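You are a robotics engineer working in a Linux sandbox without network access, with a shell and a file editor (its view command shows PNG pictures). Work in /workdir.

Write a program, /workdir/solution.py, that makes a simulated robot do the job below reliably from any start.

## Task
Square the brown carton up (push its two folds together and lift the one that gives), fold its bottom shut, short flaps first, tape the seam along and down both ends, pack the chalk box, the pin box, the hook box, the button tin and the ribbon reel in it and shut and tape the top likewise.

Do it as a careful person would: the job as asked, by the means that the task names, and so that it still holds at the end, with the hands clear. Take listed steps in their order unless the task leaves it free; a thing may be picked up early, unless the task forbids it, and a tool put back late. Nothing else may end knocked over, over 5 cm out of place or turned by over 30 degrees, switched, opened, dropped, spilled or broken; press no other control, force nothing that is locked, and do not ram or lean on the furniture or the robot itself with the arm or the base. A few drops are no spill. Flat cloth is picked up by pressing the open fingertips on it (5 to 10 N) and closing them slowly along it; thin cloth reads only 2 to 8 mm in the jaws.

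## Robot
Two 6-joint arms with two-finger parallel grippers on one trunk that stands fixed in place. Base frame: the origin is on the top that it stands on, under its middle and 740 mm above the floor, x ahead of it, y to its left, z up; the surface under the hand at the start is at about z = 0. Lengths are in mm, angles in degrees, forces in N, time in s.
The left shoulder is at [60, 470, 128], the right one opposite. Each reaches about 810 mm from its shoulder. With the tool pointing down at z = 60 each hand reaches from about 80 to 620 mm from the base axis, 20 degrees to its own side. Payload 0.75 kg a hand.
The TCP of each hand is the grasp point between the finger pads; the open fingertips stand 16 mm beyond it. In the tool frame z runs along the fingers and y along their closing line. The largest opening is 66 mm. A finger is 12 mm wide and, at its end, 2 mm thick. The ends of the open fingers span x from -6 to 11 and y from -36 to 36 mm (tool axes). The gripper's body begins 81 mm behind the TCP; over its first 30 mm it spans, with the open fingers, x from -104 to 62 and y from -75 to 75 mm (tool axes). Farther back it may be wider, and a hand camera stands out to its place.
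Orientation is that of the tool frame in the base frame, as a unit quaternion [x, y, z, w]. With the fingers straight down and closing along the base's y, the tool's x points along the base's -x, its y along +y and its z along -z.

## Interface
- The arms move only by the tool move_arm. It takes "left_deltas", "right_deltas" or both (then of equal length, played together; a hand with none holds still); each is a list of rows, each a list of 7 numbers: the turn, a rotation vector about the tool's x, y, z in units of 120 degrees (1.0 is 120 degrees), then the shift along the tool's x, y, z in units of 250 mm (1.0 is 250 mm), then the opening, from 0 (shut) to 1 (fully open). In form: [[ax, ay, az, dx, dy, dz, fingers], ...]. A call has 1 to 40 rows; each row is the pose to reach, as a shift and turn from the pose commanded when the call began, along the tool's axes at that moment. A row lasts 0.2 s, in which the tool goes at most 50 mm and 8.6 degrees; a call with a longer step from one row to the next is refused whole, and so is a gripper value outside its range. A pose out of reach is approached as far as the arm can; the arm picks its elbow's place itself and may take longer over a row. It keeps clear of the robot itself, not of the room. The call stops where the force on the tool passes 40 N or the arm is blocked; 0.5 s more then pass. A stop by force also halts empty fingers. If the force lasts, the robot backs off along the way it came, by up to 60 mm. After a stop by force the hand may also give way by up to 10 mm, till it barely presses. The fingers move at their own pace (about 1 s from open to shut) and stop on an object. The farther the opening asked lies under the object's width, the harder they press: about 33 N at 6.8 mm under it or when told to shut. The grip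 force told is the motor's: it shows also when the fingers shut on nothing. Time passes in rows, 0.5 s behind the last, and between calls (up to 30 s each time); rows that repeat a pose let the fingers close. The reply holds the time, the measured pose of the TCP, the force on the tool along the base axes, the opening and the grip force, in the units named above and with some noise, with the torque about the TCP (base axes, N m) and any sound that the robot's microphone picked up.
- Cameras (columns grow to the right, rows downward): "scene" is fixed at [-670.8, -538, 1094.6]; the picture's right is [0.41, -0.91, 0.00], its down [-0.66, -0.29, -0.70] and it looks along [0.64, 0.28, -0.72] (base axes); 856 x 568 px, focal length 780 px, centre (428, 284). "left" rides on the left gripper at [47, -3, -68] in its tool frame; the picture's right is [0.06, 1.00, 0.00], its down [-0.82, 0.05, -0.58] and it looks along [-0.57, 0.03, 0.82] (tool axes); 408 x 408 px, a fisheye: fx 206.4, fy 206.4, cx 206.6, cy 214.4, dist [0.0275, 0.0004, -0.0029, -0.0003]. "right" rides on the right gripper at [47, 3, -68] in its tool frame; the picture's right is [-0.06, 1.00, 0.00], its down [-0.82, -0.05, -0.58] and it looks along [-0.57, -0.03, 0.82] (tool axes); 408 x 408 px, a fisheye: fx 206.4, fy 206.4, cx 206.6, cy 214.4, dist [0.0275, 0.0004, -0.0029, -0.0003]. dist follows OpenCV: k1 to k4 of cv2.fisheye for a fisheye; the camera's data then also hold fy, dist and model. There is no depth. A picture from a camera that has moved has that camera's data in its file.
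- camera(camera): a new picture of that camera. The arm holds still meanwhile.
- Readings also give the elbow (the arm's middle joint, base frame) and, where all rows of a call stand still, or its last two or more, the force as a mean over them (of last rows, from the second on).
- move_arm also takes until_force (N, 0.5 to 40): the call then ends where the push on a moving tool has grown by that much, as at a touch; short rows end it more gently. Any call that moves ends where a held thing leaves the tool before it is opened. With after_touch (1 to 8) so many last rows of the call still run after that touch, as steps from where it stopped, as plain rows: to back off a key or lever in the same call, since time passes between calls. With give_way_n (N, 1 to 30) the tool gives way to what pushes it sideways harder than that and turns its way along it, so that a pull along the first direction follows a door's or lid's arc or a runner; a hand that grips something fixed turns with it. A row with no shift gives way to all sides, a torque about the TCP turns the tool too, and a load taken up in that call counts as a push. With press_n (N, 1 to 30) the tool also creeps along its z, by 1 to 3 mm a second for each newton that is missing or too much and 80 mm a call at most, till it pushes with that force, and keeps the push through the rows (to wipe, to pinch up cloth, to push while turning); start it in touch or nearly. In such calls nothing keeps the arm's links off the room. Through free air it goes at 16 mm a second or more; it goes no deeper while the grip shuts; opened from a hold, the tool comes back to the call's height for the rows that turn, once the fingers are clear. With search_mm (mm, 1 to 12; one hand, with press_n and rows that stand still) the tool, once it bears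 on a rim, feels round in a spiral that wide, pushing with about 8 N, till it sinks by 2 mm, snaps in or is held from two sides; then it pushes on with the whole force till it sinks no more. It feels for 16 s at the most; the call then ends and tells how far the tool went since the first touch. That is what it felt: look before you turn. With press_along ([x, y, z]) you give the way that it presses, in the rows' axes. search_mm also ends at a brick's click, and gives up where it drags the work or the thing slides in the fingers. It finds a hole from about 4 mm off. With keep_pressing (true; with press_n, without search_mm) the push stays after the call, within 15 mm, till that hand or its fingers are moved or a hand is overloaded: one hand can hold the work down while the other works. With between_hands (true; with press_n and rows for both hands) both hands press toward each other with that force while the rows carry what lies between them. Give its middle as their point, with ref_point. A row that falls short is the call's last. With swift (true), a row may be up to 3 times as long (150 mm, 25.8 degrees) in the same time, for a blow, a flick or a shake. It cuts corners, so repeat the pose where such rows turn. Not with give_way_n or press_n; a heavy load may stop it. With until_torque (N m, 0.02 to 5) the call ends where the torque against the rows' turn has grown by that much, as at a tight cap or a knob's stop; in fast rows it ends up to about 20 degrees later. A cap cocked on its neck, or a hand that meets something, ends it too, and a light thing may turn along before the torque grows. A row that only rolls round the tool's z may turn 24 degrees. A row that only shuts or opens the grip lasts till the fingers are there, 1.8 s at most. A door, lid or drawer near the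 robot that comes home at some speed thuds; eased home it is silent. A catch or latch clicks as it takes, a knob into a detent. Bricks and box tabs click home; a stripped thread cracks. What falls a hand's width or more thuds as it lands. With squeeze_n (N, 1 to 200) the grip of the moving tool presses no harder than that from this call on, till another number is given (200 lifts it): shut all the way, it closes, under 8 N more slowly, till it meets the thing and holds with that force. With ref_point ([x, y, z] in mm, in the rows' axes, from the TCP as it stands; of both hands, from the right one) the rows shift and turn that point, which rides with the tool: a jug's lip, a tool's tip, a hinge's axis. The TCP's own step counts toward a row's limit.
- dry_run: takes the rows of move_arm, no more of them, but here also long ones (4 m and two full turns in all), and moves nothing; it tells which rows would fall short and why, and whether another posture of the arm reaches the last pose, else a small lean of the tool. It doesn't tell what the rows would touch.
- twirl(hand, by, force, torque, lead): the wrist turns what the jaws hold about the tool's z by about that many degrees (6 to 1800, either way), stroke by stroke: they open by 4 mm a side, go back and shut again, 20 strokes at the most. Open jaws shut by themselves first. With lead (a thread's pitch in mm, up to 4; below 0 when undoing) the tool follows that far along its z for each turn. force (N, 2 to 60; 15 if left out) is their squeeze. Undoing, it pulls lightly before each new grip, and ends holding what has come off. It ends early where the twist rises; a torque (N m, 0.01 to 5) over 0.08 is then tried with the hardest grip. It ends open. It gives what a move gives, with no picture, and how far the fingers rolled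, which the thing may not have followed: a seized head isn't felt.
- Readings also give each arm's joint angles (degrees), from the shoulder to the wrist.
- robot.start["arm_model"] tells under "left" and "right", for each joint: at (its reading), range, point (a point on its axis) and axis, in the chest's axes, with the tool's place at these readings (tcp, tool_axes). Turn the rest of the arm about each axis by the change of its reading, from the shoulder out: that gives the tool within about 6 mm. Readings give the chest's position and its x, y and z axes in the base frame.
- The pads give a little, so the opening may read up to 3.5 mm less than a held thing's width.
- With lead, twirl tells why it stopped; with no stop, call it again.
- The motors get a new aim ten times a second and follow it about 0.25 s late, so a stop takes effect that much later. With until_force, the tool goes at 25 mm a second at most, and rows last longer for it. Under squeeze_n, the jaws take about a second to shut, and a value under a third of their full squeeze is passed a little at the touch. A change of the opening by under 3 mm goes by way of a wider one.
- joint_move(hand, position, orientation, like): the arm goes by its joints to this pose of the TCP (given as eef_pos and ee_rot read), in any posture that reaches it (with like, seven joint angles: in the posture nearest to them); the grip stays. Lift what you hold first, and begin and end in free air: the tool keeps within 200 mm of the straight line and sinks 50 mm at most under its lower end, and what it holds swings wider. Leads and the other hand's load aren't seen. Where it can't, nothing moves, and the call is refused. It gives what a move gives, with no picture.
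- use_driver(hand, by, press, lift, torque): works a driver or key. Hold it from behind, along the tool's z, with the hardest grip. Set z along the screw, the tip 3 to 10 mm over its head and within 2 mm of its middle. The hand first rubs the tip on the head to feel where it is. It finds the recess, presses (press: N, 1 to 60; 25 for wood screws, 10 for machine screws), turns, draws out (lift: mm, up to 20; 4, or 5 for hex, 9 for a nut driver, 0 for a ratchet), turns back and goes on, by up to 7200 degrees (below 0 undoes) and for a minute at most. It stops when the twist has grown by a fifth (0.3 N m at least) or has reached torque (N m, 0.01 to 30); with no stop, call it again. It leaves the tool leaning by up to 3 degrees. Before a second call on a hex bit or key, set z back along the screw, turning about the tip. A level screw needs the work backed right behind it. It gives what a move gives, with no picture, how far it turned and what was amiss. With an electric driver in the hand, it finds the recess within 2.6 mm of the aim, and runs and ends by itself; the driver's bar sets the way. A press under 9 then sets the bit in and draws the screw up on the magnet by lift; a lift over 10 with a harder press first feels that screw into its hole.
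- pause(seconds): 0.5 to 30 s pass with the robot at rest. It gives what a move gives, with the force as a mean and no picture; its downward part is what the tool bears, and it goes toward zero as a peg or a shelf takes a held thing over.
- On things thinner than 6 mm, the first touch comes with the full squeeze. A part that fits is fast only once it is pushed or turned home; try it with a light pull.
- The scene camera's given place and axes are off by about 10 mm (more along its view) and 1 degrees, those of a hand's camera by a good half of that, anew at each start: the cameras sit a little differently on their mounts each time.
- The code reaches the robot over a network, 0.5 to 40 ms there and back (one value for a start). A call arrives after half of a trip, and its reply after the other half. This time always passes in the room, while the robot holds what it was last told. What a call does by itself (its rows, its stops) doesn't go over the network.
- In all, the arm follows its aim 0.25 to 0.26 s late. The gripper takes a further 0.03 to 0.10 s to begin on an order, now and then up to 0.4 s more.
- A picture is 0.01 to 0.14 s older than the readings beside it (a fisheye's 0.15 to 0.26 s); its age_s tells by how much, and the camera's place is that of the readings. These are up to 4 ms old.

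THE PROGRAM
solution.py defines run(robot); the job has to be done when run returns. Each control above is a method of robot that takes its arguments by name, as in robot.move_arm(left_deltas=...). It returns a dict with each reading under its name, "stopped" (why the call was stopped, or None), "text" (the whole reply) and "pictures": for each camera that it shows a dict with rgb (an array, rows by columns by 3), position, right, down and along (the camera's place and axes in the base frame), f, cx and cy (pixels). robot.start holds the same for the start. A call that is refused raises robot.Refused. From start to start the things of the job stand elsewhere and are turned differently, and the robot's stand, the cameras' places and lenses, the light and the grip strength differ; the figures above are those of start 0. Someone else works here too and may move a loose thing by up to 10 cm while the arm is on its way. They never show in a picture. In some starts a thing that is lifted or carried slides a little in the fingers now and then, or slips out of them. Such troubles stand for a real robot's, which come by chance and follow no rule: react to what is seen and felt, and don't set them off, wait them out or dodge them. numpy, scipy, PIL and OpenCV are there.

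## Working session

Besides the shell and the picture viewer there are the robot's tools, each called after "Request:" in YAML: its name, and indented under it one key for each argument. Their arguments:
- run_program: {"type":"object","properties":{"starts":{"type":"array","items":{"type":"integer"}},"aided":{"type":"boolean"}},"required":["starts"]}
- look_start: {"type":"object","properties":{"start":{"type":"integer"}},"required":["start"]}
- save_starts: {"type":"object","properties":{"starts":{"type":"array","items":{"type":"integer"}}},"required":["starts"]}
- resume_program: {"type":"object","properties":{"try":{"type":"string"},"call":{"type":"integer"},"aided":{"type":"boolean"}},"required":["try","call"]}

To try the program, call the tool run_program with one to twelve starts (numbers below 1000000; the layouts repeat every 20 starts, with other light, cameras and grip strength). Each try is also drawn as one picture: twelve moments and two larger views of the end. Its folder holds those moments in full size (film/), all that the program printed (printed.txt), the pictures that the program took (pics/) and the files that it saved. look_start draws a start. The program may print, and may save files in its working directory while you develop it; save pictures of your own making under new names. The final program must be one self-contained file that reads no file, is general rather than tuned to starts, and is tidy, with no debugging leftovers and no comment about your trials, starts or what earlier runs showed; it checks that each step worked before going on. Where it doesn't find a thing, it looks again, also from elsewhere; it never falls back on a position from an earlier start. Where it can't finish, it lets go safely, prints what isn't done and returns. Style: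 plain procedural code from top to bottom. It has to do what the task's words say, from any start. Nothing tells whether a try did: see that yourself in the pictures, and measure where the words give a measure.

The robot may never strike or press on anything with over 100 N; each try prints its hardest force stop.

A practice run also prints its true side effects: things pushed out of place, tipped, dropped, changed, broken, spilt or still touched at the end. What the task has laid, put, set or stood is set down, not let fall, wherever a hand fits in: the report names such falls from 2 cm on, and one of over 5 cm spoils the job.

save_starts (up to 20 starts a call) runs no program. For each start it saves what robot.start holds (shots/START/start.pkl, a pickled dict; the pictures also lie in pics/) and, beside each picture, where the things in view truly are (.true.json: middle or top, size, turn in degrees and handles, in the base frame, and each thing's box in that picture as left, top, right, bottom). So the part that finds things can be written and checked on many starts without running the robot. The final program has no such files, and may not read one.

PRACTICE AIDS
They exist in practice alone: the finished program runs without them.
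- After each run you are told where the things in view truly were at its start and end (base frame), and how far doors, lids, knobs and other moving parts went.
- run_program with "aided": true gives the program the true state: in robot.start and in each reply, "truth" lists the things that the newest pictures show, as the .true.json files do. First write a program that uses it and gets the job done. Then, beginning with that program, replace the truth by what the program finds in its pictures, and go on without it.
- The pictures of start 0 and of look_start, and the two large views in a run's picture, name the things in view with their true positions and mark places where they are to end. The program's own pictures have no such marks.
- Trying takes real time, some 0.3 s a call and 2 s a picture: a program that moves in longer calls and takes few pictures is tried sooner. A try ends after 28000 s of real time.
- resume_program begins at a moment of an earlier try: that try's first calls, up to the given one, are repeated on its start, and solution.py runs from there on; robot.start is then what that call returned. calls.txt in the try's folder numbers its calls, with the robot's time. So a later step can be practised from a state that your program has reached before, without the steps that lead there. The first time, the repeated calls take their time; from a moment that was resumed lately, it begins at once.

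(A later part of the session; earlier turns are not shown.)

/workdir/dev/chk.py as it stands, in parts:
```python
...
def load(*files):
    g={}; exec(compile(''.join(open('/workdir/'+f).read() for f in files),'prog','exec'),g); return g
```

```bash
cd /workdir && sed -n 360,700p src/p3.py
```

```text
        return {LEFT: [at(1, *where)], RIGHT: [at(-1, *where)]}

    rig.opening.update(left=56, right=56)
    swing(at(1, box, flaps, 75), at(-1, box, flaps, 75))
    move(**both(box, flaps, 48))
    settle(LEFT, RIGHT)
    move(**both(box, flaps), mm=15)
    move(**both(box, (-20, -20)), mm=8, hold=1)
    settle(LEFT, RIGHT)
    rig.opening.update(left=0, right=0)
    play({hand: [rig.aim[hand]] for hand in SHOULDER}, hold=5, squeeze_n=200)
    follow(**{hand: way * 3 for hand, way in both(WORK, (-20, -20)).items()}, deg=3)
    let_go_of_flap(RIGHT)
    nudge(LEFT, -Z * 6)


def let_go_of_flap(hand):
    set_jaws(hand, 40)
    nudge(hand, rig.aim[hand].R[:, 2] * -70)


# a fingertip on its way round a long flap: distance from the seam, height over the crease, slant of the hand
LONG_FLAP_ARC = [(168, -5, 15), (148, 2, 18), (135, 22, 22), (112, 42, 27), (88, 54, 30), (64, 54, 33), (44, 42, 35),
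                 (35, 24, 35), (33, 10, 35), (33, -2, 35)]


def fold_long_flaps(middle):
    """One after the other. The right hand stays astride the edge, a finger on its flap and one backing the wall."""
    def at(side, across, height, slant):
        a, out = WORK.R[:, 0], WORK.R[:, 1] * side
        tip = local(WORK, 0, across * side, middle + LONG_CREASE + height)
        if side > 0:
            return tips_at(tip, slanted(-out, slant, out))
        R = turn(Z, -15) @ slanted(-out, slant + 10, -a)
        return tips_at(tip - R[:, 1] * 34, R)

    for hand, side in ((RIGHT, -1), (LEFT, 1)):
        if hand == LEFT:
            let_go_of_flap(LEFT)
        rig.opening[hand] = FULL_OPENING
        swing(**{hand: at(side, 175, 110, 15)})
        move(**{hand: at(side, *LONG_FLAP_ARC[0])})
        settle(hand)
        move(**{hand: [at(side, *step) for step in LONG_FLAP_ARC]}, mm=8, deg=3, hold=1)
        press_down(hand, 14 if hand == RIGHT else 6)
    wait(5)
    move(left=[at(1, *step) for step in LONG_FLAP_ARC[-2:-6:-1] + [(88, 80, 34)]], mm=15)


def hold_long_flaps(box, middle):
    """The left hand takes over both flaps, one finger on each, at the near end."""
    a, b = box.R[:, 0], box.R[:, 1]
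    back, across = b * sin(25) - a * cos(25), a * sin(25) + b * cos(25)

    def at(angle, rise=0):
        tip = (local(box, -68, 75, middle + LONG_CREASE + rise) - across * 26
               + 52 * (Z * cos(angle) - b * sin(angle)) + 8 * (b * cos(angle) + Z * sin(angle)))
        return tips_at(tip, slanted(-back, 30, back))

    rig.opening[LEFT] = 50
    swing(left=at(10, 45))
    move(left=at(25, 20))
    settle(LEFT)
    move(left=[at(45), at(70), at(90), at(90, -20)], mm=8, hold=1)
    away = shifted(rig.aim[RIGHT], Z * 50 - b * 50)
    move(right=[away, shifted(away, Z * 60 - b * 80)])


# ---------------------------------------------------------------- the tape gun

def in_reach(hand, poses):
    return 'fall short' not in rig.robot.dry_run(**{hand + '_deltas': rows_for(hand, poses)})['text']


def take_gun():
    """Returns where the gun lay."""
    gun = see_gun(placed(50, -680, 0), sure=False)
    for _ in range(3):
        grasp = gun_grasp(gun)
        swing(right=shifted(grasp, Z * 130))
        if in_reach(RIGHT, [shifted(grasp, Y * 8)]):
            break
        goal = shifted(gun, -Y * 20)
        spot = HUB + Z * 54
        slide(RIGHT, spot, towards_shoulder(RIGHT, gun, spot), [gun, goal], 50, 14)
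        gun = see_gun(goal)
    rig.opening[RIGHT] = 58
    move(right=shifted(grasp, Z * 40))
    settle(RIGHT)
    move(right=grasp, hold=1)
    settle(RIGHT)
    set_jaws(RIGHT, 0, squeeze_n=200)
    nudge(RIGHT, Z * 150, mm=15)
    return gun


def put_gun(gun):
    grasp = gun_grasp(gun)
    swing(right=shifted(grasp, Z * 190))
    move(right=shifted(grasp, Z * 70), hold=1)
    settle(RIGHT)
    move(right=grasp, mm=8, hold=1)
    settle(RIGHT)
    set_jaws(RIGHT, 54)
    nudge(RIGHT, Z * 120)


# the roller's aim: along the seam, over the lid, and how far the gun leans towards its way. The aim lies
# inside the carton; the arm's give turns that into the pressure that makes the tape stick.
UP_FAR_END = [(140, -50, 5), (100, -50, 5), (85, -50, 5), (88, -25, 5), (90, 0, 5), (90, 14, 5), (75, 14, 8), (60, 0, 10),
              (40, -12, 10), (0, -12, 10)]
TO_NEAR_EDGE = [(-40, -15, 20), (-80, -15, 36), (-100, -10, 50), (-108, -2, 55)]
DOWN_NEAR_END = [(-112, -22, 55), (-100, -28, 55), (-92, -38, 55), (-90, -50, 55)]


def tape_seam(box, middle):
    a, b = box.R[:, 0], box.R[:, 1]
    grip = see_grip()

    def at(along, height, lean):
        roller = Pose(local(box, along, 0, middle + LID + height), turn(b, -lean) @ np.column_stack([-Z, a, -b]))
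        return chained(roller, inverse(Pose(local(grip, *ROLLER), grip.R)))

    def roller_height():
        return local(chained(pose_of(RIGHT), see_grip()), *ROLLER)[2]

    nudge(RIGHT, Z * 120)
    swing(right=shifted(at(60, 150, 30), -Y * 230))
    move(right=[at(150, 40, 28), at(160, -10, 20), at(150, -45, 12)], hold=1)
    settle(RIGHT)
    grip = see_grip()
    move(right=[at(*step) for step in UP_FAR_END], mm=7, deg=2.5, hold=1)
    back = b * cos(30) + a * sin(30)
    side_hold = tips_at(local(box, -20, 58, middle + LID + 3), slanted(-back, 48, back))
    lifted = shifted(rig.aim[LEFT], Z * 50)
    rig.opening[LEFT] = 30
    move(left=[lifted, shifted(lifted, b * 90), shifted(side_hold, Z * 40), shifted(side_hold, Z * 15)])
    settle(LEFT)
    move(left=shifted(side_hold, -Z * 22), mm=8, hold=1)
    move(right=[at(*step) for step in TO_NEAR_EDGE], mm=7, deg=2.5, hold=2)
    on_lid = roller_height()
    for along in (-122, -130, -138, -146):
        move(right=at(along, 0, 55), mm=4, hold=2)
        move(right=at(along, -20, 55), mm=5, hold=2)
        if roller_height() < on_lid - 12:
            break
    move(right=[at(*step) for step in DOWN_NEAR_END], mm=5, deg=2.5, hold=2)
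    for lean in (50, 46, 42, 38, 34, 30):
        move(right=at(-90, -50, lean), deg=2, hold=1)
        if 'snap' in rig.reading['text']:
            break
    nudge(RIGHT, -a * 50 - b * 15, mm=10)
    nudge(RIGHT, Z * 90 - b * 70, mm=15)
    lifted = shifted(rig.aim[LEFT], Z * 40)
    move(left=[lifted, shifted(lifted, Z * 50 + X * 80 + Y * 40)])
    nudge(RIGHT, X * 100 - Y * 130 + Z * 20)


def shut_and_tape(middle, spread):
    box, _ = see_carton(WORK, middle, (spread, spread, 0, 0))
    fold_short_flaps(box, middle, 12)
    box, flaps = see_carton(box, middle, (spread, spread, 92, 92))
    bring_to_work(box, middle, flaps)
    fold_long_flaps(middle)
    box, _ = see_carton(WORK, middle, (50, 88, 92, 92), [LEFT])
    hold_long_flaps(box, middle)
    box, _ = see_carton(box, middle, (88, 88, 92, 92), [RIGHT])
    gun = take_gun()
    tape_seam(box, middle)
    put_gun(gun)
    return see_carton(WORK, middle, (88, 88, 92, 92))[0]


# ---------------------------------------------------------------- turning over and carrying

def turn_over(box):
    """Pinches the long walls between one left and two right fingertips and rolls the carton about that line."""
    def both(angle, height, share, gap):
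        place = between(box, shifted(WORK, -12 * X), share)
        a, b = place.R[:, 0], place.R[:, 1]
        centre = local(place, 0, -22 * sin(angle), height)
        pivot = pointing(-b - Z * tan(35) - a * tan(25), -Z) @ turn(Z, 240)
        up, pitch = turn(b, -angle) @ (Z * cos(15) - a * sin(15)), 32 * cos(angle)
        roller = pointing(b * cos(pitch) - up * sin(pitch), up)
        return tips_at(centre + b * (82 + gap), pivot), tips_at(centre - b * (82 + gap), roller)

    def go(*stages, **options):
        left, right = zip(*[both(*stage) for stage in stages])
        move(left=list(left), right=list(right), **options)

    rig.opening.update(left=0, right=FULL_OPENING)
    swing(*[shifted(pose, Z * 60) for pose in both(0, 130, 0, 22)])
    go((0, 100, 0, 25), (0, 100, 0, 15))
    settle(LEFT, RIGHT)
    go((0, 100, 0, -8), mm=5, hold=1)
    go(*[(angle, height, share, -8) for angle, height, share in (
        (0, 135, 0), (15, 165, 0.2), (45, 180, 0.4), (90, 190, 0.6), (135, 190, 0.8), (165, 135, 1), (180, 98, 1))], mm=15, deg=6)
    go((180, 68, 1, -8), mm=6, hold=1)
    go((180, 72, 1, 20), mm=8)
    go((180, 190, 1, 30))


def clear_carton(box):
    """Slides the packed carton between both hands to the right, off the board's place."""
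    def both(place, gap, height=55):
        b = place.R[:, 1]
        return (tips_at(local(place, 0, HALF_WIDTH + 5 + gap, height), slanted(-b, np.interp(place.p[1], [-140, -35], [62, 25]), b)),
                tips_at(local(place, 0, -HALF_WIDTH - 7 - gap, height), slanted(b, 15, -b)))

    def go(*stages, **options):
        left, right = zip(*[both(*stage) for stage in stages])
        move(left=list(left), right=list(right), **options)

    way = [placed(180, -25, 15), placed(177, -35, -15), placed(155, -140, -15), placed(165, -255, -5)]
    rig.opening.update(left=FULL_OPENING, right=FULL_OPENING)
    swing(*both(box, 15, 130))
    go((box, 15))
    settle(LEFT, RIGHT)
    go((box, -4), mm=5)
    go(*[(place, -4) for place in way], mm=12, deg=3, hold=1)
    go((way[-1], 6, 60), (way[-1], 6, 160), mm=15)
    return way[-1]


# ---------------------------------------------------------------- packing

def grasp_room(name, grasp, items, box):
    """The least clearance of a grasp: from the arm's limits and base, the other items and the carton's flaps."""
    half = ITEMS[name].width / 2 + 18
    fingers = grasp.p + np.array([[x, y, 0] for x in (-10, 10) for y in (-half, half)]) @ grasp.R.T
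    offset = np.abs((grasp.p + HAND_CORNERS @ grasp.R.T - box.p) @ box.R)
    room = [2 * joint_room(LEFT, shifted(grasp, Z * rise)) for rise in (0, 45)]
    room.append(base_room(LEFT, grasp) + 12)
    room.append((offset - [HALF_LENGTH, 135, 165]).max(axis=1).min())
    room += [gap_to(other, item, fingers).min() + 8 for other, item in items.items() if other != name]
    return min(room)


def item_grasp(item, bracket_side, lean):
    out = turn(Z, bracket_side)[:, 0]
    return Pose(item.p + Z * 24 - out * 8 * sin(lean), slanted(out, lean, -out))


def best_grasp(name, items, box):
    """Returns the clearance, the compass direction of the hand's bracket and the lean."""
    item = items[name]
    sides = range(0, 360, 20) if ITEMS[name].round else (yaw_of(item), yaw_of(item) + 180)
    return max((min(grasp_room(name, item_grasp(item, side, lean), items, box), 22 - abs(lean - 22) / 10), side, lean)
               for side in sides for lean in (16, 22, 28))


def pick(name, item, side, lean):
    size = ITEMS[name]
    rig.opening[LEFT] = min(FULL_OPENING, size.width + 18)
    grasp = item_grasp(item, side, lean)
    swing(left=Pose(np.array([245., 185., 200.]), grasp.R))
    move(left=shifted(grasp, Z * 45), hold=1)
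    settle(LEFT)
    seen = fit_item([look(LEFT)], name, item, 20).pose
    if not size.round:
        side += wrapped(yaw_of(seen) - yaw_of(item), 180)
    grasp = item_grasp(seen, side, lean)
    move(left=shifted(grasp, Z * 30), hold=1)
    settle(LEFT)
    touch(LEFT, -Z, 50)
    rig.aim[LEFT] = Pose(pose_of(LEFT).p, grasp.R)
    nudge(LEFT, Z * 3)
    height = pose_of(LEFT).p[2] - item.p[2]
    set_jaws(LEFT, 0, squeeze_n=20)
    nudge(LEFT, Z * 45, mm=15)
    return height


def place(name, box, floor, hang, lean):
    """Boxes are stacked right of the middle and round things left of it, clear of where the short flaps swing."""
    size = ITEMS[name]
    across = 33 if size.round else -31
    side = yaw_of(box) + (90 - 25 if size.round else -90)
    out = turn(Z, side)[:, 0]
    goal = Pose(local(box, 0, across, floor + hang) - out * 8 * sin(lean), slanted(out, lean, -out))
    above = Pose(local(box, 0, across * 0.6, 205), slanted(out, 5, -out))
    move(left=Pose(np.array([245., 185., 205.]), rig.aim[LEFT].R))
    swing(left=above)
    move(left=Pose(local(box, 0, across * 0.7, 130), slanted(out, 10, -out)), hold=1)
    settle(LEFT)
    move(left=shifted(goal, Z * 22), mm=12, hold=1)
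    settle(LEFT)
    touch(LEFT, -Z, 40)
    rig.aim[LEFT] = Pose(pose_of(LEFT).p, goal.R)
    nudge(LEFT, Z)
    set_jaws(LEFT, min(FULL_OPENING, size.width + 14))
    move(left=[shifted(rig.aim[LEFT], Z * 50 - out * 8), above], mm=20)


def pack(box, board):
    floors = {True: 6., False: 6.}
    taken = outline(box, -HALF_LENGTH, HALF_LENGTH, HALF_WIDTH + 10)
    for count, (name, size) in enumerate(ITEMS.items()):
        def worth(place, items):
            room = min(25, board_room(place, items, taken))
            return room if room < 3 else min(room + 10, best_grasp(name, items, box)[0])

        board, items = slide_board(*see_goods(board, list(ITEMS)[count:]), worth, 8, STATIONS)
        items[name] = see_item(name, items[name], board)
        _, side, lean = best_grasp(name, items, box)
        hang = pick(name, items[name], side, lean)
        place(name, box, floors[size.round], hang, lean)
        floors[size.round] += size.height
    return board


# ---------------------------------------------------------------- the job

def run(robot):
    connect(robot)
    calibrate()
    home, items = see_goods(placed(240, 100, 0), ITEMS, sure=False)
    board = clear_board(home, items)
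    stand_on_top(*push_past_pole(square_up()))
    spread_long_flaps(see_carton(WORK, BOTTOM_UP, (0, 0, 0, 0))[0], BOTTOM_UP, 85)
    box = shut_and_tape(BOTTOM_UP, -30)
    turn_over(box)
    box, _ = see_carton(WORK, UPRIGHT, (-8, -8, -8, -8))
    spread_long_flaps(box, UPRIGHT, 110)
    box, _ = see_carton(box, UPRIGHT, (-45, -45, -8, -8))
    swing(right=Pose(np.array([230., -400., 280.]), DOWN))
    board = pack(box, board)
    box = shut_and_tape(UPRIGHT, -45)
    clear_carton(box)
    return_board(home, board)
```

```bash
cd /workdir && cat dev/w.py dev/mk.sh dev/l.sh dev/gun.py dev/v.py
```

```text
# ================================================================ DEV WRAPPER
import pickle, traceback
DEV = SimpleNamespace(label=[], calls=[], pics=[], truth={}, seen={}, n=0, log=open('log.txt', 'w'), scene=1, fits=[], fix=2)
_STD=('time_s','left_eef','left_ee_','left_con','left_ft','left_wid','left_grip','left_joint','left_elb','right_eef','right_ee_','right_con','right_ft','right_wid','right_grip','right_joint','right_elb','chest','left_mean','right_mean','stops so far','stopped in','left joints','right joints')
MP={'brown carton':('centre',(0,0,-77)),'brown carton back wall':('centre',(0,0,77)),'brown carton left wall':('centre',(-112,0,0)),'brown carton right wall':('centre',(112,0,0))}
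for _e,_s in (('top',1),('bottom',-1)):
    for _n,_p in (('front',(0,45.5,-77)),('back',(0,45.5,77)),('left',(-112,41.5,0)),('right',(112,41.5,0))): MP[f'brown carton {_n} {_e} flap']=('pivot',(_p[0],_p[1]*_s,_p[2]))
def _I(v): return ','.join(str(int(round(x))) for x in v)
def cpose(T):
    A=[];B=[]
    for n,(k,p) in MP.items():
        if n in T and k in T[n]: A.append(p); B.append(T[n][k])
    A=np.array(A,float);B=np.array(B,float); R=Rotation.align_vectors(B-B.mean(0),A-A.mean(0))[0].as_matrix()
    return B.mean(0)-R@A.mean(0),R
def cstate(T):
    s=' '.join(f"{n[13]}{n.split()[-2][0].upper() if 'flap' in n else 'W'}={t['now']:.0f}" for n,t in sorted(T.items()) if 'now' in t and n[13:] not in('back wall','right wall') and abs(t['now'])>3 or n=='brown carton left wall')
    w=T.get('brown carton left wall',{}).get('now',0)
    try:
        if abs(w-90)<12:
            c,R=cpose(T); s=f"c {_I(c)} yaw {wrapped(heading(R[:,0]),180):.0f} v {_I(R[:,1]*100)} "+s
        elif 'brown carton inside' in T:
            t=T['brown carton inside']; s=f"in {_I(t['top'])} yaw {t['yaw']} "+s
    except Exception: pass
    return s
def say(*a):
    s=' '.join(str(x) for x in a); print(s); DEV.log.write('>> '+s+'\n')
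class Spy:
    def __init__(s, robot): s.r=robot; s.start=robot.start; s.Refused=robot.Refused
    def __getattr__(s, name):
        fn=getattr(s.r,name)
        def w(**k):
            r=fn(**k); DEV.n+=1; T={t['name']:t for t in r.get('truth',[])}; lab='/'.join(DEV.label)
            if name=='dry_run': DEV.log.write(f"{DEV.n} {lab} dry {r['text'][:200]}\n"); return r
            DEV.truth=T
            if name=='camera':
                DEV.seen.update(T); DEV.pics.append(dict(n=DEV.n,label=lab,cam=k['camera'],pic=r['pictures'][k['camera']],truth=T,read={a:b for a,b in rig.reading.items() if a not in('pictures','truth','text')}))
                DEV.log.write(f"{DEV.n} {lab} cam {k['camera']} {cstate(T)}\n")
                return r
            e=' // '.join(l for l in r['text'].split('\n') if not l.startswith(_STD))
            hs=''
            for h in (LEFT,RIGHT):
                if h+'_deltas' in k or name=='pause':
                    p=bent(h,Pose(np.array(r[h+'_eef_pos']),Rotation.from_quat(r[h+'_ee_rot']).as_matrix()),rig.error[h][:6]).p; hs+=f" {h[0]} {_I(p)} e {_I(p-rig.aim[h].p)} F {_I(r[h+'_contact_force'])} w{r[h+'_width']:.0f} |"
            if 'slide_board' in lab and 'trimmings board' in T: hs+=f" B {_I(T['trimmings board']['centre'][:2])} {T['trimmings board']['yaw']:.0f}"
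            DEV.log.write(f"{DEV.n} {DEV.label[-1] if DEV.label else ''} t{r['time_s']:.0f}{hs} {cstate(T)} {'STOP '+r['stopped'][:60] if r['stopped'] else ''} {e[:160]}\n"); DEV.log.flush()
            if (r['stopped'] and 'until_force' not in k) or 'reach' in e or 'leant' in e or 'thud' in e: print(f'  !{DEV.n}',lab,r['stopped'],e[:150])
            DEV.calls.append(dict(n=DEV.n,label=lab,aim={h:tuple(v) for h,v in rig.aim.items()},opening=dict(rig.opening),read={a:b for a,b in r.items() if a!='pictures'}))
            return r
        return w
def scene(tag=''):
    """a scene picture, which also makes the truth list full"""
    if DEV.scene: DEV.label.append('scene'+tag); rig.robot.camera(camera='scene'); DEV.label.pop()
def tsleeve(T):
    N=lambda n:T.get('brown carton '+n)
    w=N('left wall')['now'] if N('left wall') else 180-N('back wall')['now'] if N('back wall') else N('right wall')['now']
    if N('inside'): t=N('inside'); P=placed(*t['top'][:2],t['yaw']); return shifted(P,P.R[:,1]*40),w
    t=N('back wall'); P=placed(*t['centre'][:2],heading(t['axis'])+90)
    if P.R[1,0]>0: P=placed(*P.p[:2],yaw_of(P)+180)
    return shifted(P,-P.R[:,0]*150*cos(w)),w
def tcarton(T):
    c,R=cpose(T); P=alike(placed(c[0],c[1],heading(R[:,0])),WORK); end='bottom' if c[2]>90 else 'top'
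    ang={}
    for n in('front','back','left','right'):
        t=T.get(f'brown carton {n} {end} flap'); loc=P.R.T@R@np.array(MP[f'brown carton {n} top flap'][1])*[1,1,0]
        key=('left' if loc[1]>0 else 'right') if n in('front','back') else ('far' if loc[0]>0 else 'near')
        ang[key]=t['now'] if t else np.nan
    return P,np.array([ang[k] for k in('left','right','far','near')])
def tthing(T,name):
    if name=='board': t=T['trimmings board']; return placed(*t['centre'][:2],t['yaw'])
    if name=='tape gun': t=T['red tape gun']; return placed(*t['handles'][0][:2],t['yaw'])
    t=T[name]; return shifted(placed(*t['centre'][:2],t['yaw']),Z*round(t['foot_top_z'][0]/12)*12)
def gun_now(T,b):
    t=T['red tape gun']; H=np.array(t['handles'][0]); e=unit(np.array(t['centre'])-H); y=unit(np.cross(-b,e)); k=np.arctan2(17,94)
    Xg=e*np.cos(k)-y*np.sin(k); Yg=e*np.sin(k)+y*np.cos(k); return H+236*Xg-34*Yg,Xg
#ENDHELP
def seen_now(n):
    T=dict(DEV.truth)
    for e in DEV.pics[-n:]: T.update(e['truth'])
    return T
def note(*a): DEV.log.write('>> '+' '.join(str(x) for x in a)+'\n')
def _err(P,Q,rnd=False): return np.r_[(P.p-Q.p)[:2],0 if rnd else wrapped(yaw_of(P)-yaw_of(Q),180)]
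_see=see
def see(name,take,fit,near,sure=True):
    n0=len(DEV.pics); DEV.fits.append(dict(name=name,n0=n0,near=tuple(near),sure=sure,label='/'.join(DEV.label)))
    try: f,views=_see(name,take,fit,near,sure)
    except Trouble:
        if not DEV.fix or not rig.robot.start.get('truth'): raise
        say('  NOT SEEN',name); f,views=Fit(Pose(near.p+X*999,near.R),np.zeros(5),0),take(near,0)
    DEV.fits[-1].update(n1=len(DEV.pics),nv=len(views),fit=(tuple(f.pose),f.values,f.match))
    try:
        T=seen_now(len(views)); tv=[]
        if name!='carton': P=tthing(T,name)
        elif 'see_sleeve' in DEV.label: P,w=tsleeve(T); tv=[w]
        else: P,ang=tcarton(T); tv=np.r_[T.get('brown carton left wall',{'now':90})['now']-90,ang]
        e=_err(f.pose,P,name in ITEMS and ITEMS[name].round); bad=np.linalg.norm(e[:2])>(18 if name=='tape gun' else 11) or abs(e[2])>5
        (say if bad else note)(f"  {DEV.n} see {name} err {_I(e)} m{f.match:.2f} pics {len(DEV.pics)-n0} val {_I(f.values)} true {' '.join(f'{x:.0f}' for x in tv)}"+' BAD'*int(bad))
        if bad and DEV.fix: f=Fit(P if name=='tape gun' or 'see_sleeve' in DEV.label else alike(P,near),np.nan_to_num(tv),1)
    except Exception as x: note('  no truth',name,f'm{f.match:.2f}',repr(x))
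    return f,views
_fit_item=fit_item
def fit_item(views,name,near,reach):
    f=_fit_item(views,name,near,reach)
    try:
        P=tthing(seen_now(len(views)),name); e=_err(f.pose,P,ITEMS[name].round); bad=(np.linalg.norm(e[:2])>9 or abs(e[2])>6)
        (say if bad and f.match>0.5 else note)(f"  {DEV.n} item {name} err {_I(e)} m{f.match:.2f}"+' BAD'*int(bad))
    except Exception: pass
    return f
_fit_grip=fit_grip
def fit_grip(view,tool):
    f=_fit_grip(view,tool)
    try:
        G=chained(tool,f.pose); t=seen_now(1)['red tape gun']
        note(f'  {DEV.n} grip m{f.match:.2f} val',_I(f.values),'roller',_I(local(f.pose,*ROLLER)),'err',_I(local(G,94,17,29)-t['centre']),'roller err',_I(local(G,*ROLLER)-gun_now(seen_now(1),-G.R[:,2])[0]))
    except Exception as x: note('no grip truth',repr(x))
    return f
_calibrate=calibrate
def calibrate():
    _calibrate(); note('cal',*[np.round(e,1).tolist() for e in rig.error.values()]); save_rig()
def save_rig(): pickle.dump(({h:tuple(m) for h,m in rig.mount.items()},rig.error),open('rig.pkl','wb'))
def resume(run,n):
    """state of the program after call n of an earlier run"""
    m,rig.error=pickle.load(open(f'/workdir/runs/{run}/rig.pkl','rb')); rig.mount={h:Pose(*v) for h,v in m.items()}; save_rig()
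    c=[c for c in pickle.load(open(f'/workdir/runs/{run}/calls.pkl','rb')) if c['n']<=n][-1]
    rig.aim={h:Pose(*v) for h,v in c['aim'].items()}; rig.opening=c['opening']; DEV.n=n
_shut_and_tape=shut_and_tape
def shut_and_tape(middle,*a):
    box=_shut_and_tape(middle,*a); DEV.label.append('ends')
    for side,dist,cam in ((1,215,40),):
        c=box.R@turn(Z,cam)[:,0]; P=Pose(local(box,dist*side,50,middle+115),slanted(-c,10,c))
        if joint_room(LEFT,P)>0: look_from(left=shifted(P,Z*70)); look_from(left=P); nudge(LEFT,Z*70)
    DEV.label.pop(); return box
def _wrap(name,loud):
    fn=globals()[name]
    def w(*a,**k):
        DEV.label.append(name+(':'+a[0].split()[0] if a and isinstance(a[0],str) and a[0] in ITEMS else '')); n0=DEV.n
        try: r=fn(*a,**k)
        finally: lab=DEV.label.pop()
        if loud>1: scene(lab)
        if loud: note(f"{n0+1}-{DEV.n} {lab} t{rig.reading['time_s']:.0f}",cstate(DEV.truth))
        return r
    globals()[name]=w
for _n in 'calibrate drag slide see_goods see_sleeve see_carton see_gun see_grip see_item squeeze_folds lift_fold bring_sleeve slide_board take_gun put_gun pick'.split():
    if _n in globals(): _wrap(_n,0)
for _n in 'open_sleeve overbend push_past_pole stand_on_top fold_short_flaps spread_long_flaps bring_to_work fold_long_flaps hold_long_flaps tape_seam turn_over clear_carton place'.split():
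    if _n in globals(): _wrap(_n,2)
_run=run
def run(robot):
    try:
        if 'trial' in globals():
            spy=Spy(robot); spy.start=dict(robot.start); spy.start['pictures']={**{h:dict(right=X,down=Y,along=Z,position=Z) for h in SHOULDER},**robot.start.get('pictures',{})}
            connect(spy); DEV.truth={t['name']:t for t in robot.start.get('truth',[])}; trial()
        else: _run(Spy(robot))
    except BaseException: say(traceback.format_exc()[-400:])
    finally:
        pickle.dump(DEV.pics,open('pics.pkl','wb')); pickle.dump(DEV.fits,open('fits.pkl','wb')); pickle.dump(DEV.calls,open('calls.pkl','wb')); DEV.log.close()
#!/bin/bash
# usage: dev/mk.sh [trial file]
cd /workdir; cat src/p1.py src/p2.py src/p3.py dev/w.py $1 > solution.py; python3 -m py_compile solution.py && echo built
#!/bin/bash
# l.sh run first last [width]
awk -v a=$2 -v b=$3 '($1>=a && $1<=b) || ($1==">>" && p){print} {if($1!=">>")p=($1>=a&&$1<=b)}' runs/$1/log.txt | sed 's/STOP stopped in row.*hand): the force on the tool/STOP/; s/ yaw / y/; s/\.0 / /g' | grep -v ' cam ' | cut -c1-${4:-170}
import sys; sys.path.insert(0,'/workdir/dev')
from v import *
run=sys.argv[1]; load(run); C=pickle.load(open(f'/workdir/runs/{run}/calls.pkl','rb'))
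for c in C:
    if not int(sys.argv[2])<=c['n']<=int(sys.argv[3]): continue
    T={t['name']:t for t in c['read'].get('truth',[])}
    if 'red tape gun' not in T: continue
    P,_=tcarton(T); m=cpose(T)[0][2]; a,b=P.R[:,0],P.R[:,1]; p,Xg=gun_now(T,b); rig.reading=c['read']
    q=P.R.T@(p-P.p)-Z*(m+LID); ty=pose_of(RIGHT).R[:,1]
    print(c['n'],'roller',I(q),'lean',I([np.degrees(np.arcsin(Xg@a)),np.degrees(np.arcsin(Xg@b))]),'hand lean',I([np.degrees(np.arcsin(-ty[2]))]),'w',c['read']['right_width'],'F',I(P.R.T@force_on(RIGHT)),[l for l in c['read']['text'].split('\n') if 'heard' in l])
"""offline helpers for perception"""
import sys,pickle,glob,cv2,numpy as np,time,os
sys.path.insert(0,'/workdir/dev')
import chk
g=chk.load('src/p1.py','src/p2.py','src/p3.py'); globals().update(g)
w=open('/workdir/dev/w.py').read(); exec(w[w.index("MP={"):w.index("def cstate")]); exec(w[w.index("def tsleeve"):w.index("#ENDHELP")])
def load(run):
    """pictures of a run; sets rig.mount and rig.error"""
    E=pickle.load(open(f'/workdir/runs/{run}/pics.pkl','rb')); f=f'/workdir/runs/{run}/rig.pkl'
    if os.path.exists(f):
        m,rig.error=pickle.load(open(f,'rb')); rig.mount={h:Pose(*v) for h,v in m.items()}
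    else:
        rig.error={h:np.zeros(12) for h in SHOULDER}; rig.mount={}
        for e in E[:2]:
            h=e['cam']; rig.reading=e['read']; t=pose_of(h); c=camera_pose(e['pic']); rig.mount[h]=Pose(t.R.T@(c.p-t.p),t.R.T@c.R)
    return E
def V(e): return corrected(view_of(e['pic'],e['cam']),rig.error[e['cam']])
def draw(e,view,faces,im=None,col=(0,255,0),k=2):
    if im is None: im=cv2.resize(e['pic']['rgb'][:,:,::-1],None,fx=k,fy=k,interpolation=cv2.INTER_CUBIC)
    if len(faces):
        p,a,vis,sil=rims_from(view.p,faces)
        for u,s in zip(project(view,p[vis]),sil[vis]): cv2.circle(im,tuple(((u+0.5)*k).astype(int)),1,col if s else (255,0,255),-1)
    return im
def sheet(ims,cols,out='/tmp/s.png',crop=None):
    if crop: ims=[i[crop[0]:crop[1],crop[2]:crop[3]] for i in ims]
    ims=ims+[ims[0]*0]*(-len(ims)%cols); cv2.imwrite(out,np.vstack([np.hstack(ims[i:i+cols]) for i in range(0,len(ims),cols)]))
def I(v): return ' '.join(f'{x:5.1f}' for x in v)
def runs(pat): return sorted(f.split('/')[-2] for f in glob.glob(f'/workdir/runs/{pat}/pics.pkl'))
```

```bash
cd /workdir && ls runs/062_start27 runs/062_start27/film && dev/l.sh 062_start27 236 275 200 && python3 dev/gun.py 062_start27 240 272
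```

```text
runs/062_start27:
calls.pkl
calls.txt
film
film.png
fits.pkl
log.txt
pics
pics.pkl
printed.txt
rig.pkl
solution.py

runs/062_start27/film:
00_0s.png
01_26s.png
02_72s.png
03_107s.png
04_135s.png
05_166s.png
06_220s.png
07_262s.png
08_311s.png
09_375s.png
10_461s.png
11_518s.png
236 take_gun t405 r 44,-656,64 e 1,2,-5 F 0,0,-2 w58 | in 202,-16,161 y-164 bB=89 fB=90 lB=90 rB=90  
237 take_gun t406 r 41,-659,29 e -1,0,0 F -1,0,1 w58 | in 202,-16,161 y-164 bB=89 fB=90 lB=90 rB=90  
238 take_gun t407 r 42,-659,29 e -1,-1,0 F -1,-1,2 w58 | in 202,-17,161 y-164 bB=89 fB=90 lB=90 rB=90  
239 take_gun t409 r 42,-659,29 e 0,0,0 F -2,-1,2 w22 | in 202,-17,161 y-164 bB=89 fB=90 lB=90 rB=90  
240 take_gun t412 r 44,-656,172 e 1,3,-7 F 0,-1,-5 w22 | in 202,-17,161 y-164 bB=89 fB=90 lB=90 rB=90  
>>   241 grip m0.86 val 0,0 roller 142,35,116 err -9,-4,0 roller err -10,-7,0
242 tape_seam t414 r 43,-657,293 e 1,1,-6 F 1,0,-6 w22 | in 202,-17,161 y-164 bB=89 fB=90 lB=90 rB=90  
243 tape_seam t422 r 269,-285,451 e 8,2,-8 F 2,0,-1 w22 | in 202,-17,161 y-164 bB=89 fB=90 lB=90 rB=90  
244 tape_seam t424 r 215,-243,484 e 10,3,-12 F 1,0,-2 w22 | in 202,-17,161 y-164 bB=89 fB=90 lB=90 rB=90  
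245 tape_seam t428 r 349,26,292 e 3,1,-20 F -3,-4,-6 w22 | c 205,-16,121 y17 v 0,0,-100 bB=89 fB=90 lB=90 lW=92 rB=90  
246 tape_seam t428 r 348,28,295 e 2,4,-17 F 4,4,-3 w22 | c 205,-16,121 y17 v 0,0,-100 bB=89 fB=90 lB=90 lW=92 rB=90  
>>   247 grip m0.79 val 1,1 roller 140,35,116 err 2,-7,4 roller err 1,-6,4
248 tape_seam t438 r 211,-18,368 e 3,-3,25 F 3,2,14 w22 | in 202,-17,161 y-164 bB=90 fB=90 lB=90 rB=90  heard: rip, rip, rip, rip
249 tape_seam t438 r 211,-18,368 e 3,-3,25 F 2,1,14 w22 | in 202,-17,161 y-164 bB=90 fB=90 lB=90 rB=91  
250 tape_seam t443 l 176,45,202 e 2,-1,3 F 0,0,1 w30 | c 205,-18,121 y17 v 0,0,-100 bB=90 fB=90 lB=90 lW=92 rB=91  
251 tape_seam t444 l 176,46,196 e 2,0,-3 F 1,-1,2 w30 | c 205,-18,121 y17 v 0,0,-100 bB=90 fB=90 lB=90 lW=92 rB=91  
252 tape_seam t446 l 176,41,185 e 2,-5,23 F -1,3,20 w30 | c 207,-24,121 y17 v 0,0,-100 bB=90 fB=90 fT=-7 lB=90 lW=92 rB=91  
253 tape_seam t454 r -25,-80,303 e -2,0,2 F 1,0,0 w22 | c 207,-25,121 y17 v 0,0,-100 bB=90 fB=90 fT=-7 lB=90 lW=92 rB=91  heard: rip, rip, rip, rip, rip
>>   254 grip m0.78 val 0,2 roller 144,26,114 err -2,-2,3 roller err -4,-4,1
255 tape_seam t457 r -36,-85,300 e 0,-1,-2 F 1,-2,-3 w22 | c 207,-25,121 y17 v 0,0,-100 bB=90 fB=90 fT=-7 lB=90 lW=92 rB=91  
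256 tape_seam t458 r -37,-82,293 e -1,1,10 F -1,-1,6 w22 | c 207,-25,121 y17 v 0,0,-100 bB=90 fB=90 fT=-7 lB=90 lW=92 rB=91  heard: rip
>>   257 grip m0.82 val 0,2 roller 145,25,113 err -1,-3,2 roller err -3,-5,1
258 tape_seam t462 r -43,-86,298 e 1,0,-4 F 1,0,-2 w22 | c 207,-25,121 y17 v 0,0,-100 bB=90 fB=90 fT=-7 lB=90 lW=92 rB=91  
259 tape_seam t463 r -48,-86,291 e -4,0,9 F -2,-1,6 w22 | c 207,-25,121 y17 v 0,0,-100 bB=90 fB=90 fT=-7 lB=90 lW=92 rB=91  
>>   260 grip m0.83 val -1,2 roller 145,24,113 err -2,-3,3 roller err -3,-5,1
261 tape_seam t466 r -52,-89,294 e 0,0,-8 F 1,-2,-5 w22 | c 207,-25,121 y17 v 0,0,-100 bB=90 fB=90 fT=-7 lB=90 lW=92 rB=91  
262 tape_seam t468 r -52,-89,279 e 0,-1,-3 F 0,0,-3 w22 | c 207,-25,121 y17 v 0,0,-100 bB=90 fB=90 fT=-7 lB=90 lW=92 rB=91  
>>   263 grip m0.82 val 0,1 roller 142,34,116 err -1,-1,3 roller err -2,-4,3
264 tape_seam t473 r -25,-78,251 e -19,-3,-1 F -6,-4,-2 w23 | c 207,-25,121 y17 v 0,0,-100 bB=90 fB=90 fT=-8 lB=90 lW=92 rB=91  
265 tape_seam t474 r -18,-74,254 e -24,-2,-9 F -8,-2,-4 w23 | c 207,-25,121 y17 v 0,0,-100 bB=90 fB=90 fT=-8 lB=90 lW=92 rB=91  
266 tape_seam t476 r -11,-70,263 e -27,-1,-8 F -9,-3,-2 w23 | c 208,-25,121 y17 v 0,0,-100 bB=90 fB=90 fT=-8 lB=90 lW=92 rB=91  
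267 tape_seam t477 r -3,-68,272 e -29,-2,-6 F -10,-5,-2 w23 | c 208,-25,121 y17 v 0,0,-100 bB=90 fB=90 fT=-8 lB=90 lW=92 rB=91  
268 tape_seam t478 r 7,-64,281 e -30,-2,-3 F -11,-3,0 w23 | c 208,-25,121 y17 v 0,0,-100 bB=90 fB=90 fT=-8 lB=90 lW=92 rB=91  
269 tape_seam t479 r 20,-61,288 e -28,-2,-2 F -10,-4,1 w23 | c 213,-23,121 y18 v 0,0,-100 bB=90 fB=90 fT=-8 lB=90 lW=92 rB=91  
270 tape_seam t480 r 30,-58,295 e -29,-2,1 F -10,-2,3 w23 | c 213,-23,121 y18 v 0,0,-100 bB=90 fB=90 fT=-8 lB=90 lW=92 rB=91  
271 tape_seam t482 r 16,-82,287 e 0,3,-7 F 0,3,-3 w22 | c 213,-23,121 y18 v 0,0,-100 bB=90 fB=90 fT=-8 lB=90 lW=92 rB=91  
272 tape_seam t484 r 31,-149,374 e -4,2,-11 F 0,1,-5 w22 | c 213,-23,121 y18 v 0,0,-100 bB=90 fB=90 fT=-8 lB=90 lW=92 rB=91  
273 tape_seam t486 l 254,89,238 e 0,3,-14 F 0,1,-2 w30 | c 211,-16,122 y18 v 0,0,-100 bB=90 fB=90 lB=90 lW=92 rB=91  heard: snap
274 tape_seam t488 r 134,-287,397 e -1,-5,-7 F 0,1,-4 w22 | c 211,-16,122 y18 v 0,0,-100 bB=90 fB=90 lB=90 lW=92 rB=91  
>> 241-275 tape_seam t488 c 211,-17,122 y18 v 0,0,-100 bB=90 fB=90 lB=90 lW=92 rB=91
240 roller -157.3 -563.1 -75.2 lean  78.9  -2.4 hand lean   0.9 w 21.6 F  -0.4  -0.9  -4.7 []
242 roller -157.8 -566.1  47.2 lean  79.3  -2.9 hand lean   0.5 w 21.6 F   0.9  -0.2  -5.7 []
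243 roller -30.7 -324.9  99.2 lean   5.3 -16.1 hand lean  10.7 w 21.6 F   1.9  -0.5  -1.1 []
244 roller   2.1 -220.5 133.2 lean  27.9  -1.4 hand lean  27.6 w 21.6 F   0.7   0.1  -2.5 []
245 roller 150.2  -1.2 -67.4 lean  10.4  -1.7 hand lean  10.6 w 21.6 F  -4.1  -2.5  -6.3 []
246 roller 149.3   3.7 -64.5 lean  10.1  -0.9 hand lean  10.3 w 21.6 F   4.7   2.7  -3.0 []
248 roller  27.1   6.4   9.2 lean  17.0   2.0 hand lean  15.6 w 21.6 F   3.2   1.1  14.0 ['heard: rip, rip, rip, rip']
249 roller  26.2   6.6   9.2 lean  17.0   2.0 hand lean  15.6 w 21.6 F   2.8   0.6  13.7 []
250 roller  22.6   7.4   8.7 lean  16.2   1.0 hand lean  14.7 w 21.6 F   2.1   1.1  13.5 []
251 roller  22.6   7.4   8.7 lean  16.2   1.0 hand lean  14.7 w 21.6 F   1.7   1.2  13.0 []
252 roller  19.3  10.7   8.3 lean  15.1   0.1 hand lean  14.3 w 21.6 F   1.8  -1.2  13.0 []
253 roller -93.6  10.3  10.1 lean  60.7  -1.6 hand lean  57.0 w 22.0 F   0.8  -0.0  -0.5 ['heard: rip, rip, rip, rip, rip']
255 roller -104.1   8.6   9.1 lean  61.3  -1.5 hand lean  58.0 w 22.0 F   0.7  -1.8  -2.6 []
256 roller -98.8  15.3   9.9 lean  64.5  -0.4 hand lean  60.8 w 22.0 F  -1.2  -1.0   5.6 ['heard: rip']
258 roller -110.3  10.7   9.8 lean  62.1  -1.0 hand lean  57.9 w 22.2 F   0.8  -0.1  -2.3 []
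259 roller -108.0  16.7  10.0 lean  65.1   0.2 hand lean  60.9 w 22.2 F  -2.1  -0.2   5.9 []
261 roller -130.9  11.6  -9.4 lean  56.2  -0.8 hand lean  55.7 w 21.7 F   0.8  -2.3  -5.3 []
262 roller -130.8  11.1 -25.1 lean  56.0  -0.7 hand lean  55.6 w 21.7 F   0.1  -0.6  -2.9 []
264 roller -125.4  22.7 -74.3 lean  46.0   1.8 hand lean  52.0 w 23.0 F  -7.0  -1.5  -1.8 []
265 roller -126.0  22.4 -77.1 lean  42.8   1.3 hand lean  48.7 w 23.0 F  -8.3  -0.1  -3.8 []
266 roller -131.5  25.0 -75.9 lean  38.4   1.4 hand lean  44.5 w 23.0 F  -9.5  -0.7  -1.9 []
267 roller -136.2  24.7 -73.5 lean  34.0   1.1 hand lean  40.0 w 23.0 F -11.1  -1.6  -1.5 []
268 roller -142.7  24.4 -70.1 lean  28.8   1.0 hand lean  35.3 w 23.0 F -11.6   0.1   0.0 []
269 roller -146.4  25.9 -67.4 lean  24.9   0.9 hand lean  31.4 w 23.2 F -10.9  -0.4   1.0 []
270 roller -147.6  24.9 -63.4 lean  21.2   0.6 hand lean  27.2 w 23.2 F  -9.8   0.6   3.4 []
271 roller -147.8   1.2 -67.0 lean  27.6  -1.0 hand lean  30.7 w 22.3 F   0.9   3.3  -2.8 []
272 roller -151.0 -68.1  20.6 lean  28.0  -1.2 hand lean  30.8 w 22.0 F   0.0   1.0  -5.2 []
```

```bash
cd /workdir && python3 - <<'E'
import pickle
C=pickle.load(open('runs/062_start27/calls.pkl','rb'))
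c=[c for c in C if c['n']<=270][-1]
for t in c['read']['truth']:
    print({k:v for k,v in t.items() if k not in('box',)})
print(c['read']['text'])
E
```

```text
{'name': 'brown carton', 'centre': [188.0, 49.0, 121.0], 'size': [220.0, 91.0, 4.0], 'yaw': -163.0, 'tilt': 90, 'foot_top_z': [75.0, 166.0]}
{'name': 'chalk box', 'centre': [216.0, 388.0, 26.0], 'size': [62.0, 55.0, 28.0], 'yaw': -103.0, 'tilt': 0, 'foot_top_z': [12.0, 40.0]}
{'name': 'brown carton inside', 'top': [210.0, -24.0, 161.0], 'size': [208.0, 138.0], 'yaw': -163.0}
{'name': 'pin box', 'centre': [89.0, 226.0, 23.0], 'size': [66.0, 42.0, 22.0], 'yaw': -96.0, 'tilt': 0, 'foot_top_z': [12.0, 34.0]}
{'name': 'button tin', 'centre': [185.0, 204.0, 26.0], 'size': [56.0, 56.0, 28.0], 'yaw': -100.0, 'tilt': 0, 'foot_top_z': [12.0, 40.0]}
{'name': 'ribbon reel', 'centre': [202.0, 294.0, 26.0], 'size': [56.0, 56.0, 28.0], 'yaw': -110.0, 'tilt': 0, 'foot_top_z': [12.0, 40.0]}
{'name': 'brown carton front bottom flap', 'centre': [199.0, 13.0, 166.0], 'handles': [[242.0, -6.0, 166.0]], 'moves': 'turns', 'axis': [0.96, 0.29, 0.0], 'pivot': [188.0, 49.0, 167.0], 'now': 90.3, 'shut_open': [90.0, 0.0]}
{'name': 'red tape gun', 'centre': [61.0, -47.0, 258.0], 'size': [307.0, 125.0, 58.0], 'yaw': 20.0, 'tilt': 91, 'foot_top_z': [92.0, 424.0], 'handles': [[14.0, -63.0, 339.0]]}
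{'name': 'brown carton right bottom flap', 'centre': [142.0, -43.0, 162.0], 'handles': [[162.0, -11.0, 162.0]], 'moves': 'turns', 'axis': [-0.33, 0.95, 0.0], 'pivot': [106.0, -56.0, 163.0], 'now': 90.6, 'shut_open': [90.0, 0.0]}
{'name': 'brown carton left bottom flap', 'centre': [284.0, -4.0, 163.0], 'handles': [[263.0, -36.0, 162.0]], 'moves': 'turns', 'axis': [0.33, -0.95, 0.0], 'pivot': [320.0, 9.0, 163.0], 'now': 90.3, 'shut_open': [90.0, 0.0]}
{'name': 'brown carton back bottom flap', 'centre': [227.0, -60.0, 167.0], 'handles': [[184.0, -41.0, 167.0]], 'moves': 'turns', 'axis': [-0.96, -0.29, 0.0], 'pivot': [238.0, -96.0, 167.0], 'now': 90.1, 'shut_open': [90.0, 0.0]}
{'name': 'brown carton right wall', 'centre': [106.0, -56.0, 121.0], 'moves': 'turns', 'axis': [0.0, 0.0, 1.0], 'pivot': [83.0, 16.0, 121.0], 'now': 92.2, 'shut_open': [90.0, 0.0]}
{'name': 'brown carton front top flap', 'centre': [186.0, 54.0, 37.0], 'handles': [[185.0, 58.0, 8.0]], 'moves': 'turns', 'axis': [-0.96, -0.29, 0.0], 'pivot': [188.0, 49.0, 75.0], 'now': -7.7, 'shut_open': [90.0, 0.0]}
{'name': 'brown carton left wall', 'centre': [320.0, 9.0, 121.0], 'moves': 'turns', 'axis': [0.0, 0.0, 1.0], 'pivot': [343.0, -63.0, 121.0], 'now': 92.2, 'shut_open': [90.0, 0.0]}
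{'name': 'brown carton back wall', 'centre': [238.0, -96.0, 121.0], 'moves': 'turns', 'axis': [0.0, 0.0, 1.0], 'pivot': [132.0, -126.0, 121.0], 'now': 87.8, 'shut_open': [90.0, 0.0]}
{'name': 'brown carton right top flap', 'centre': [106.0, -56.0, 41.0], 'handles': [[106.0, -56.0, 11.0]], 'moves': 'turns', 'axis': [0.33, -0.95, 0.0], 'pivot': [106.0, -56.0, 79.0], 'now': -0.0, 'shut_open': [90.0, 0.0]}
time_s: 480.4
left_eef_pos: [179.7, 46.1, 180.1]
left_ee_rot: [0.73, 0.535, -0.324, 0.275]
left_contact_force: [1.7, 1.8, 21.8]
left_ft_torque: [-0.14, -0.17, -0.04]
left_width: 29.8
left_grip_force: 0.4
left_joint angles: [60.5, -3.4, 0.0, 117.6, 56.1, 39.1, -83.9]
left_elbow: [78.7, 434.0, 429.9]
right_eef_pos: [23.5, -57.3, 299.6]
right_ee_rot: [0.748, -0.443, -0.245, -0.43]
right_contact_force: [-9.5, -2.4, 3.4]
right_ft_torque: [-0.14, 0.8, 0.05]
right_width: 23.2
right_grip_force: 33.0
right_joint angles: [99.3, -21.5, 0.0, 116.7, -19.5, 27.3, -7.0]
right_elbow: [67.4, -524.6, 429.3]
right joints allow a turn about the tool's z of: [180.0, -160.0]
chest position: [0.0, 0.1, 127.9]
chest axes: [[1.0, 0.0, 0.0002], [0.0, 1.0, 0.0], [-0.0002, 0.0, 1.0]]
```

```bash
cd /workdir && python3 - <<'E'
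import pickle,cv2,numpy as np
for r in ('062_start27','062_start31','062_start35','062_start38'):
    E=pickle.load(open(f'runs/{r}/pics.pkl','rb'))
    print(r,[(e['n'],e['cam'],e['label'][-22:]) for e in E[-9:]], np.round(E[-1]['pic']['position']))
    print([np.round(e['pic']['position']) for e in E if e['cam']=='scene'][0])
E
```

```text
062_start27 [(241, 'right', 'tape_seam/see_grip'), (247, 'right', 'tape_seam/see_grip'), (254, 'right', 'tape_seam/see_grip'), (257, 'right', 'tape_seam/see_grip'), (260, 'right', 'tape_seam/see_grip'), (263, 'right', 'tape_seam/see_grip'), (275, 'scene', 'scenetape_seam'), (286, 'left', 'see_carton'), (287, 'right', 'see_carton')] [ 184. -235.  436.]
[-206. -788. 1238.]
062_start31 [(244, 'right', 'tape_seam/see_grip'), (250, 'right', 'tape_seam/see_grip'), (257, 'right', 'tape_seam/see_grip'), (260, 'right', 'tape_seam/see_grip'), (263, 'right', 'tape_seam/see_grip'), (266, 'right', 'tape_seam/see_grip'), (278, 'scene', 'scenetape_seam'), (289, 'left', 'see_carton'), (290, 'right', 'see_carton')] [ 180. -238.  436.]
[-259. -557.  850.]
062_start35 [(244, 'right', 'take_gun/see_gun'), (253, 'right', 'tape_seam/see_grip'), (259, 'right', 'tape_seam/see_grip'), (266, 'right', 'tape_seam/see_grip'), (269, 'right', 'tape_seam/see_grip'), (272, 'right', 'tape_seam/see_grip'), (284, 'scene', 'scenetape_seam'), (294, 'left', 'see_carton'), (295, 'right', 'see_carton')] [ 189. -235.  438.]
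[-243. -586.  926.]
062_start38 [(226, 'right', 'take_gun/see_gun'), (235, 'right', 'tape_seam/see_grip'), (241, 'right', 'tape_seam/see_grip'), (248, 'right', 'tape_seam/see_grip'), (251, 'right', 'tape_seam/see_grip'), (254, 'right', 'tape_seam/see_grip'), (266, 'scene', 'scenetape_seam'), (276, 'left', 'see_carton'), (277, 'right', 'see_carton')] [ 184. -243.  434.]
[-307.  370.  589.]
```

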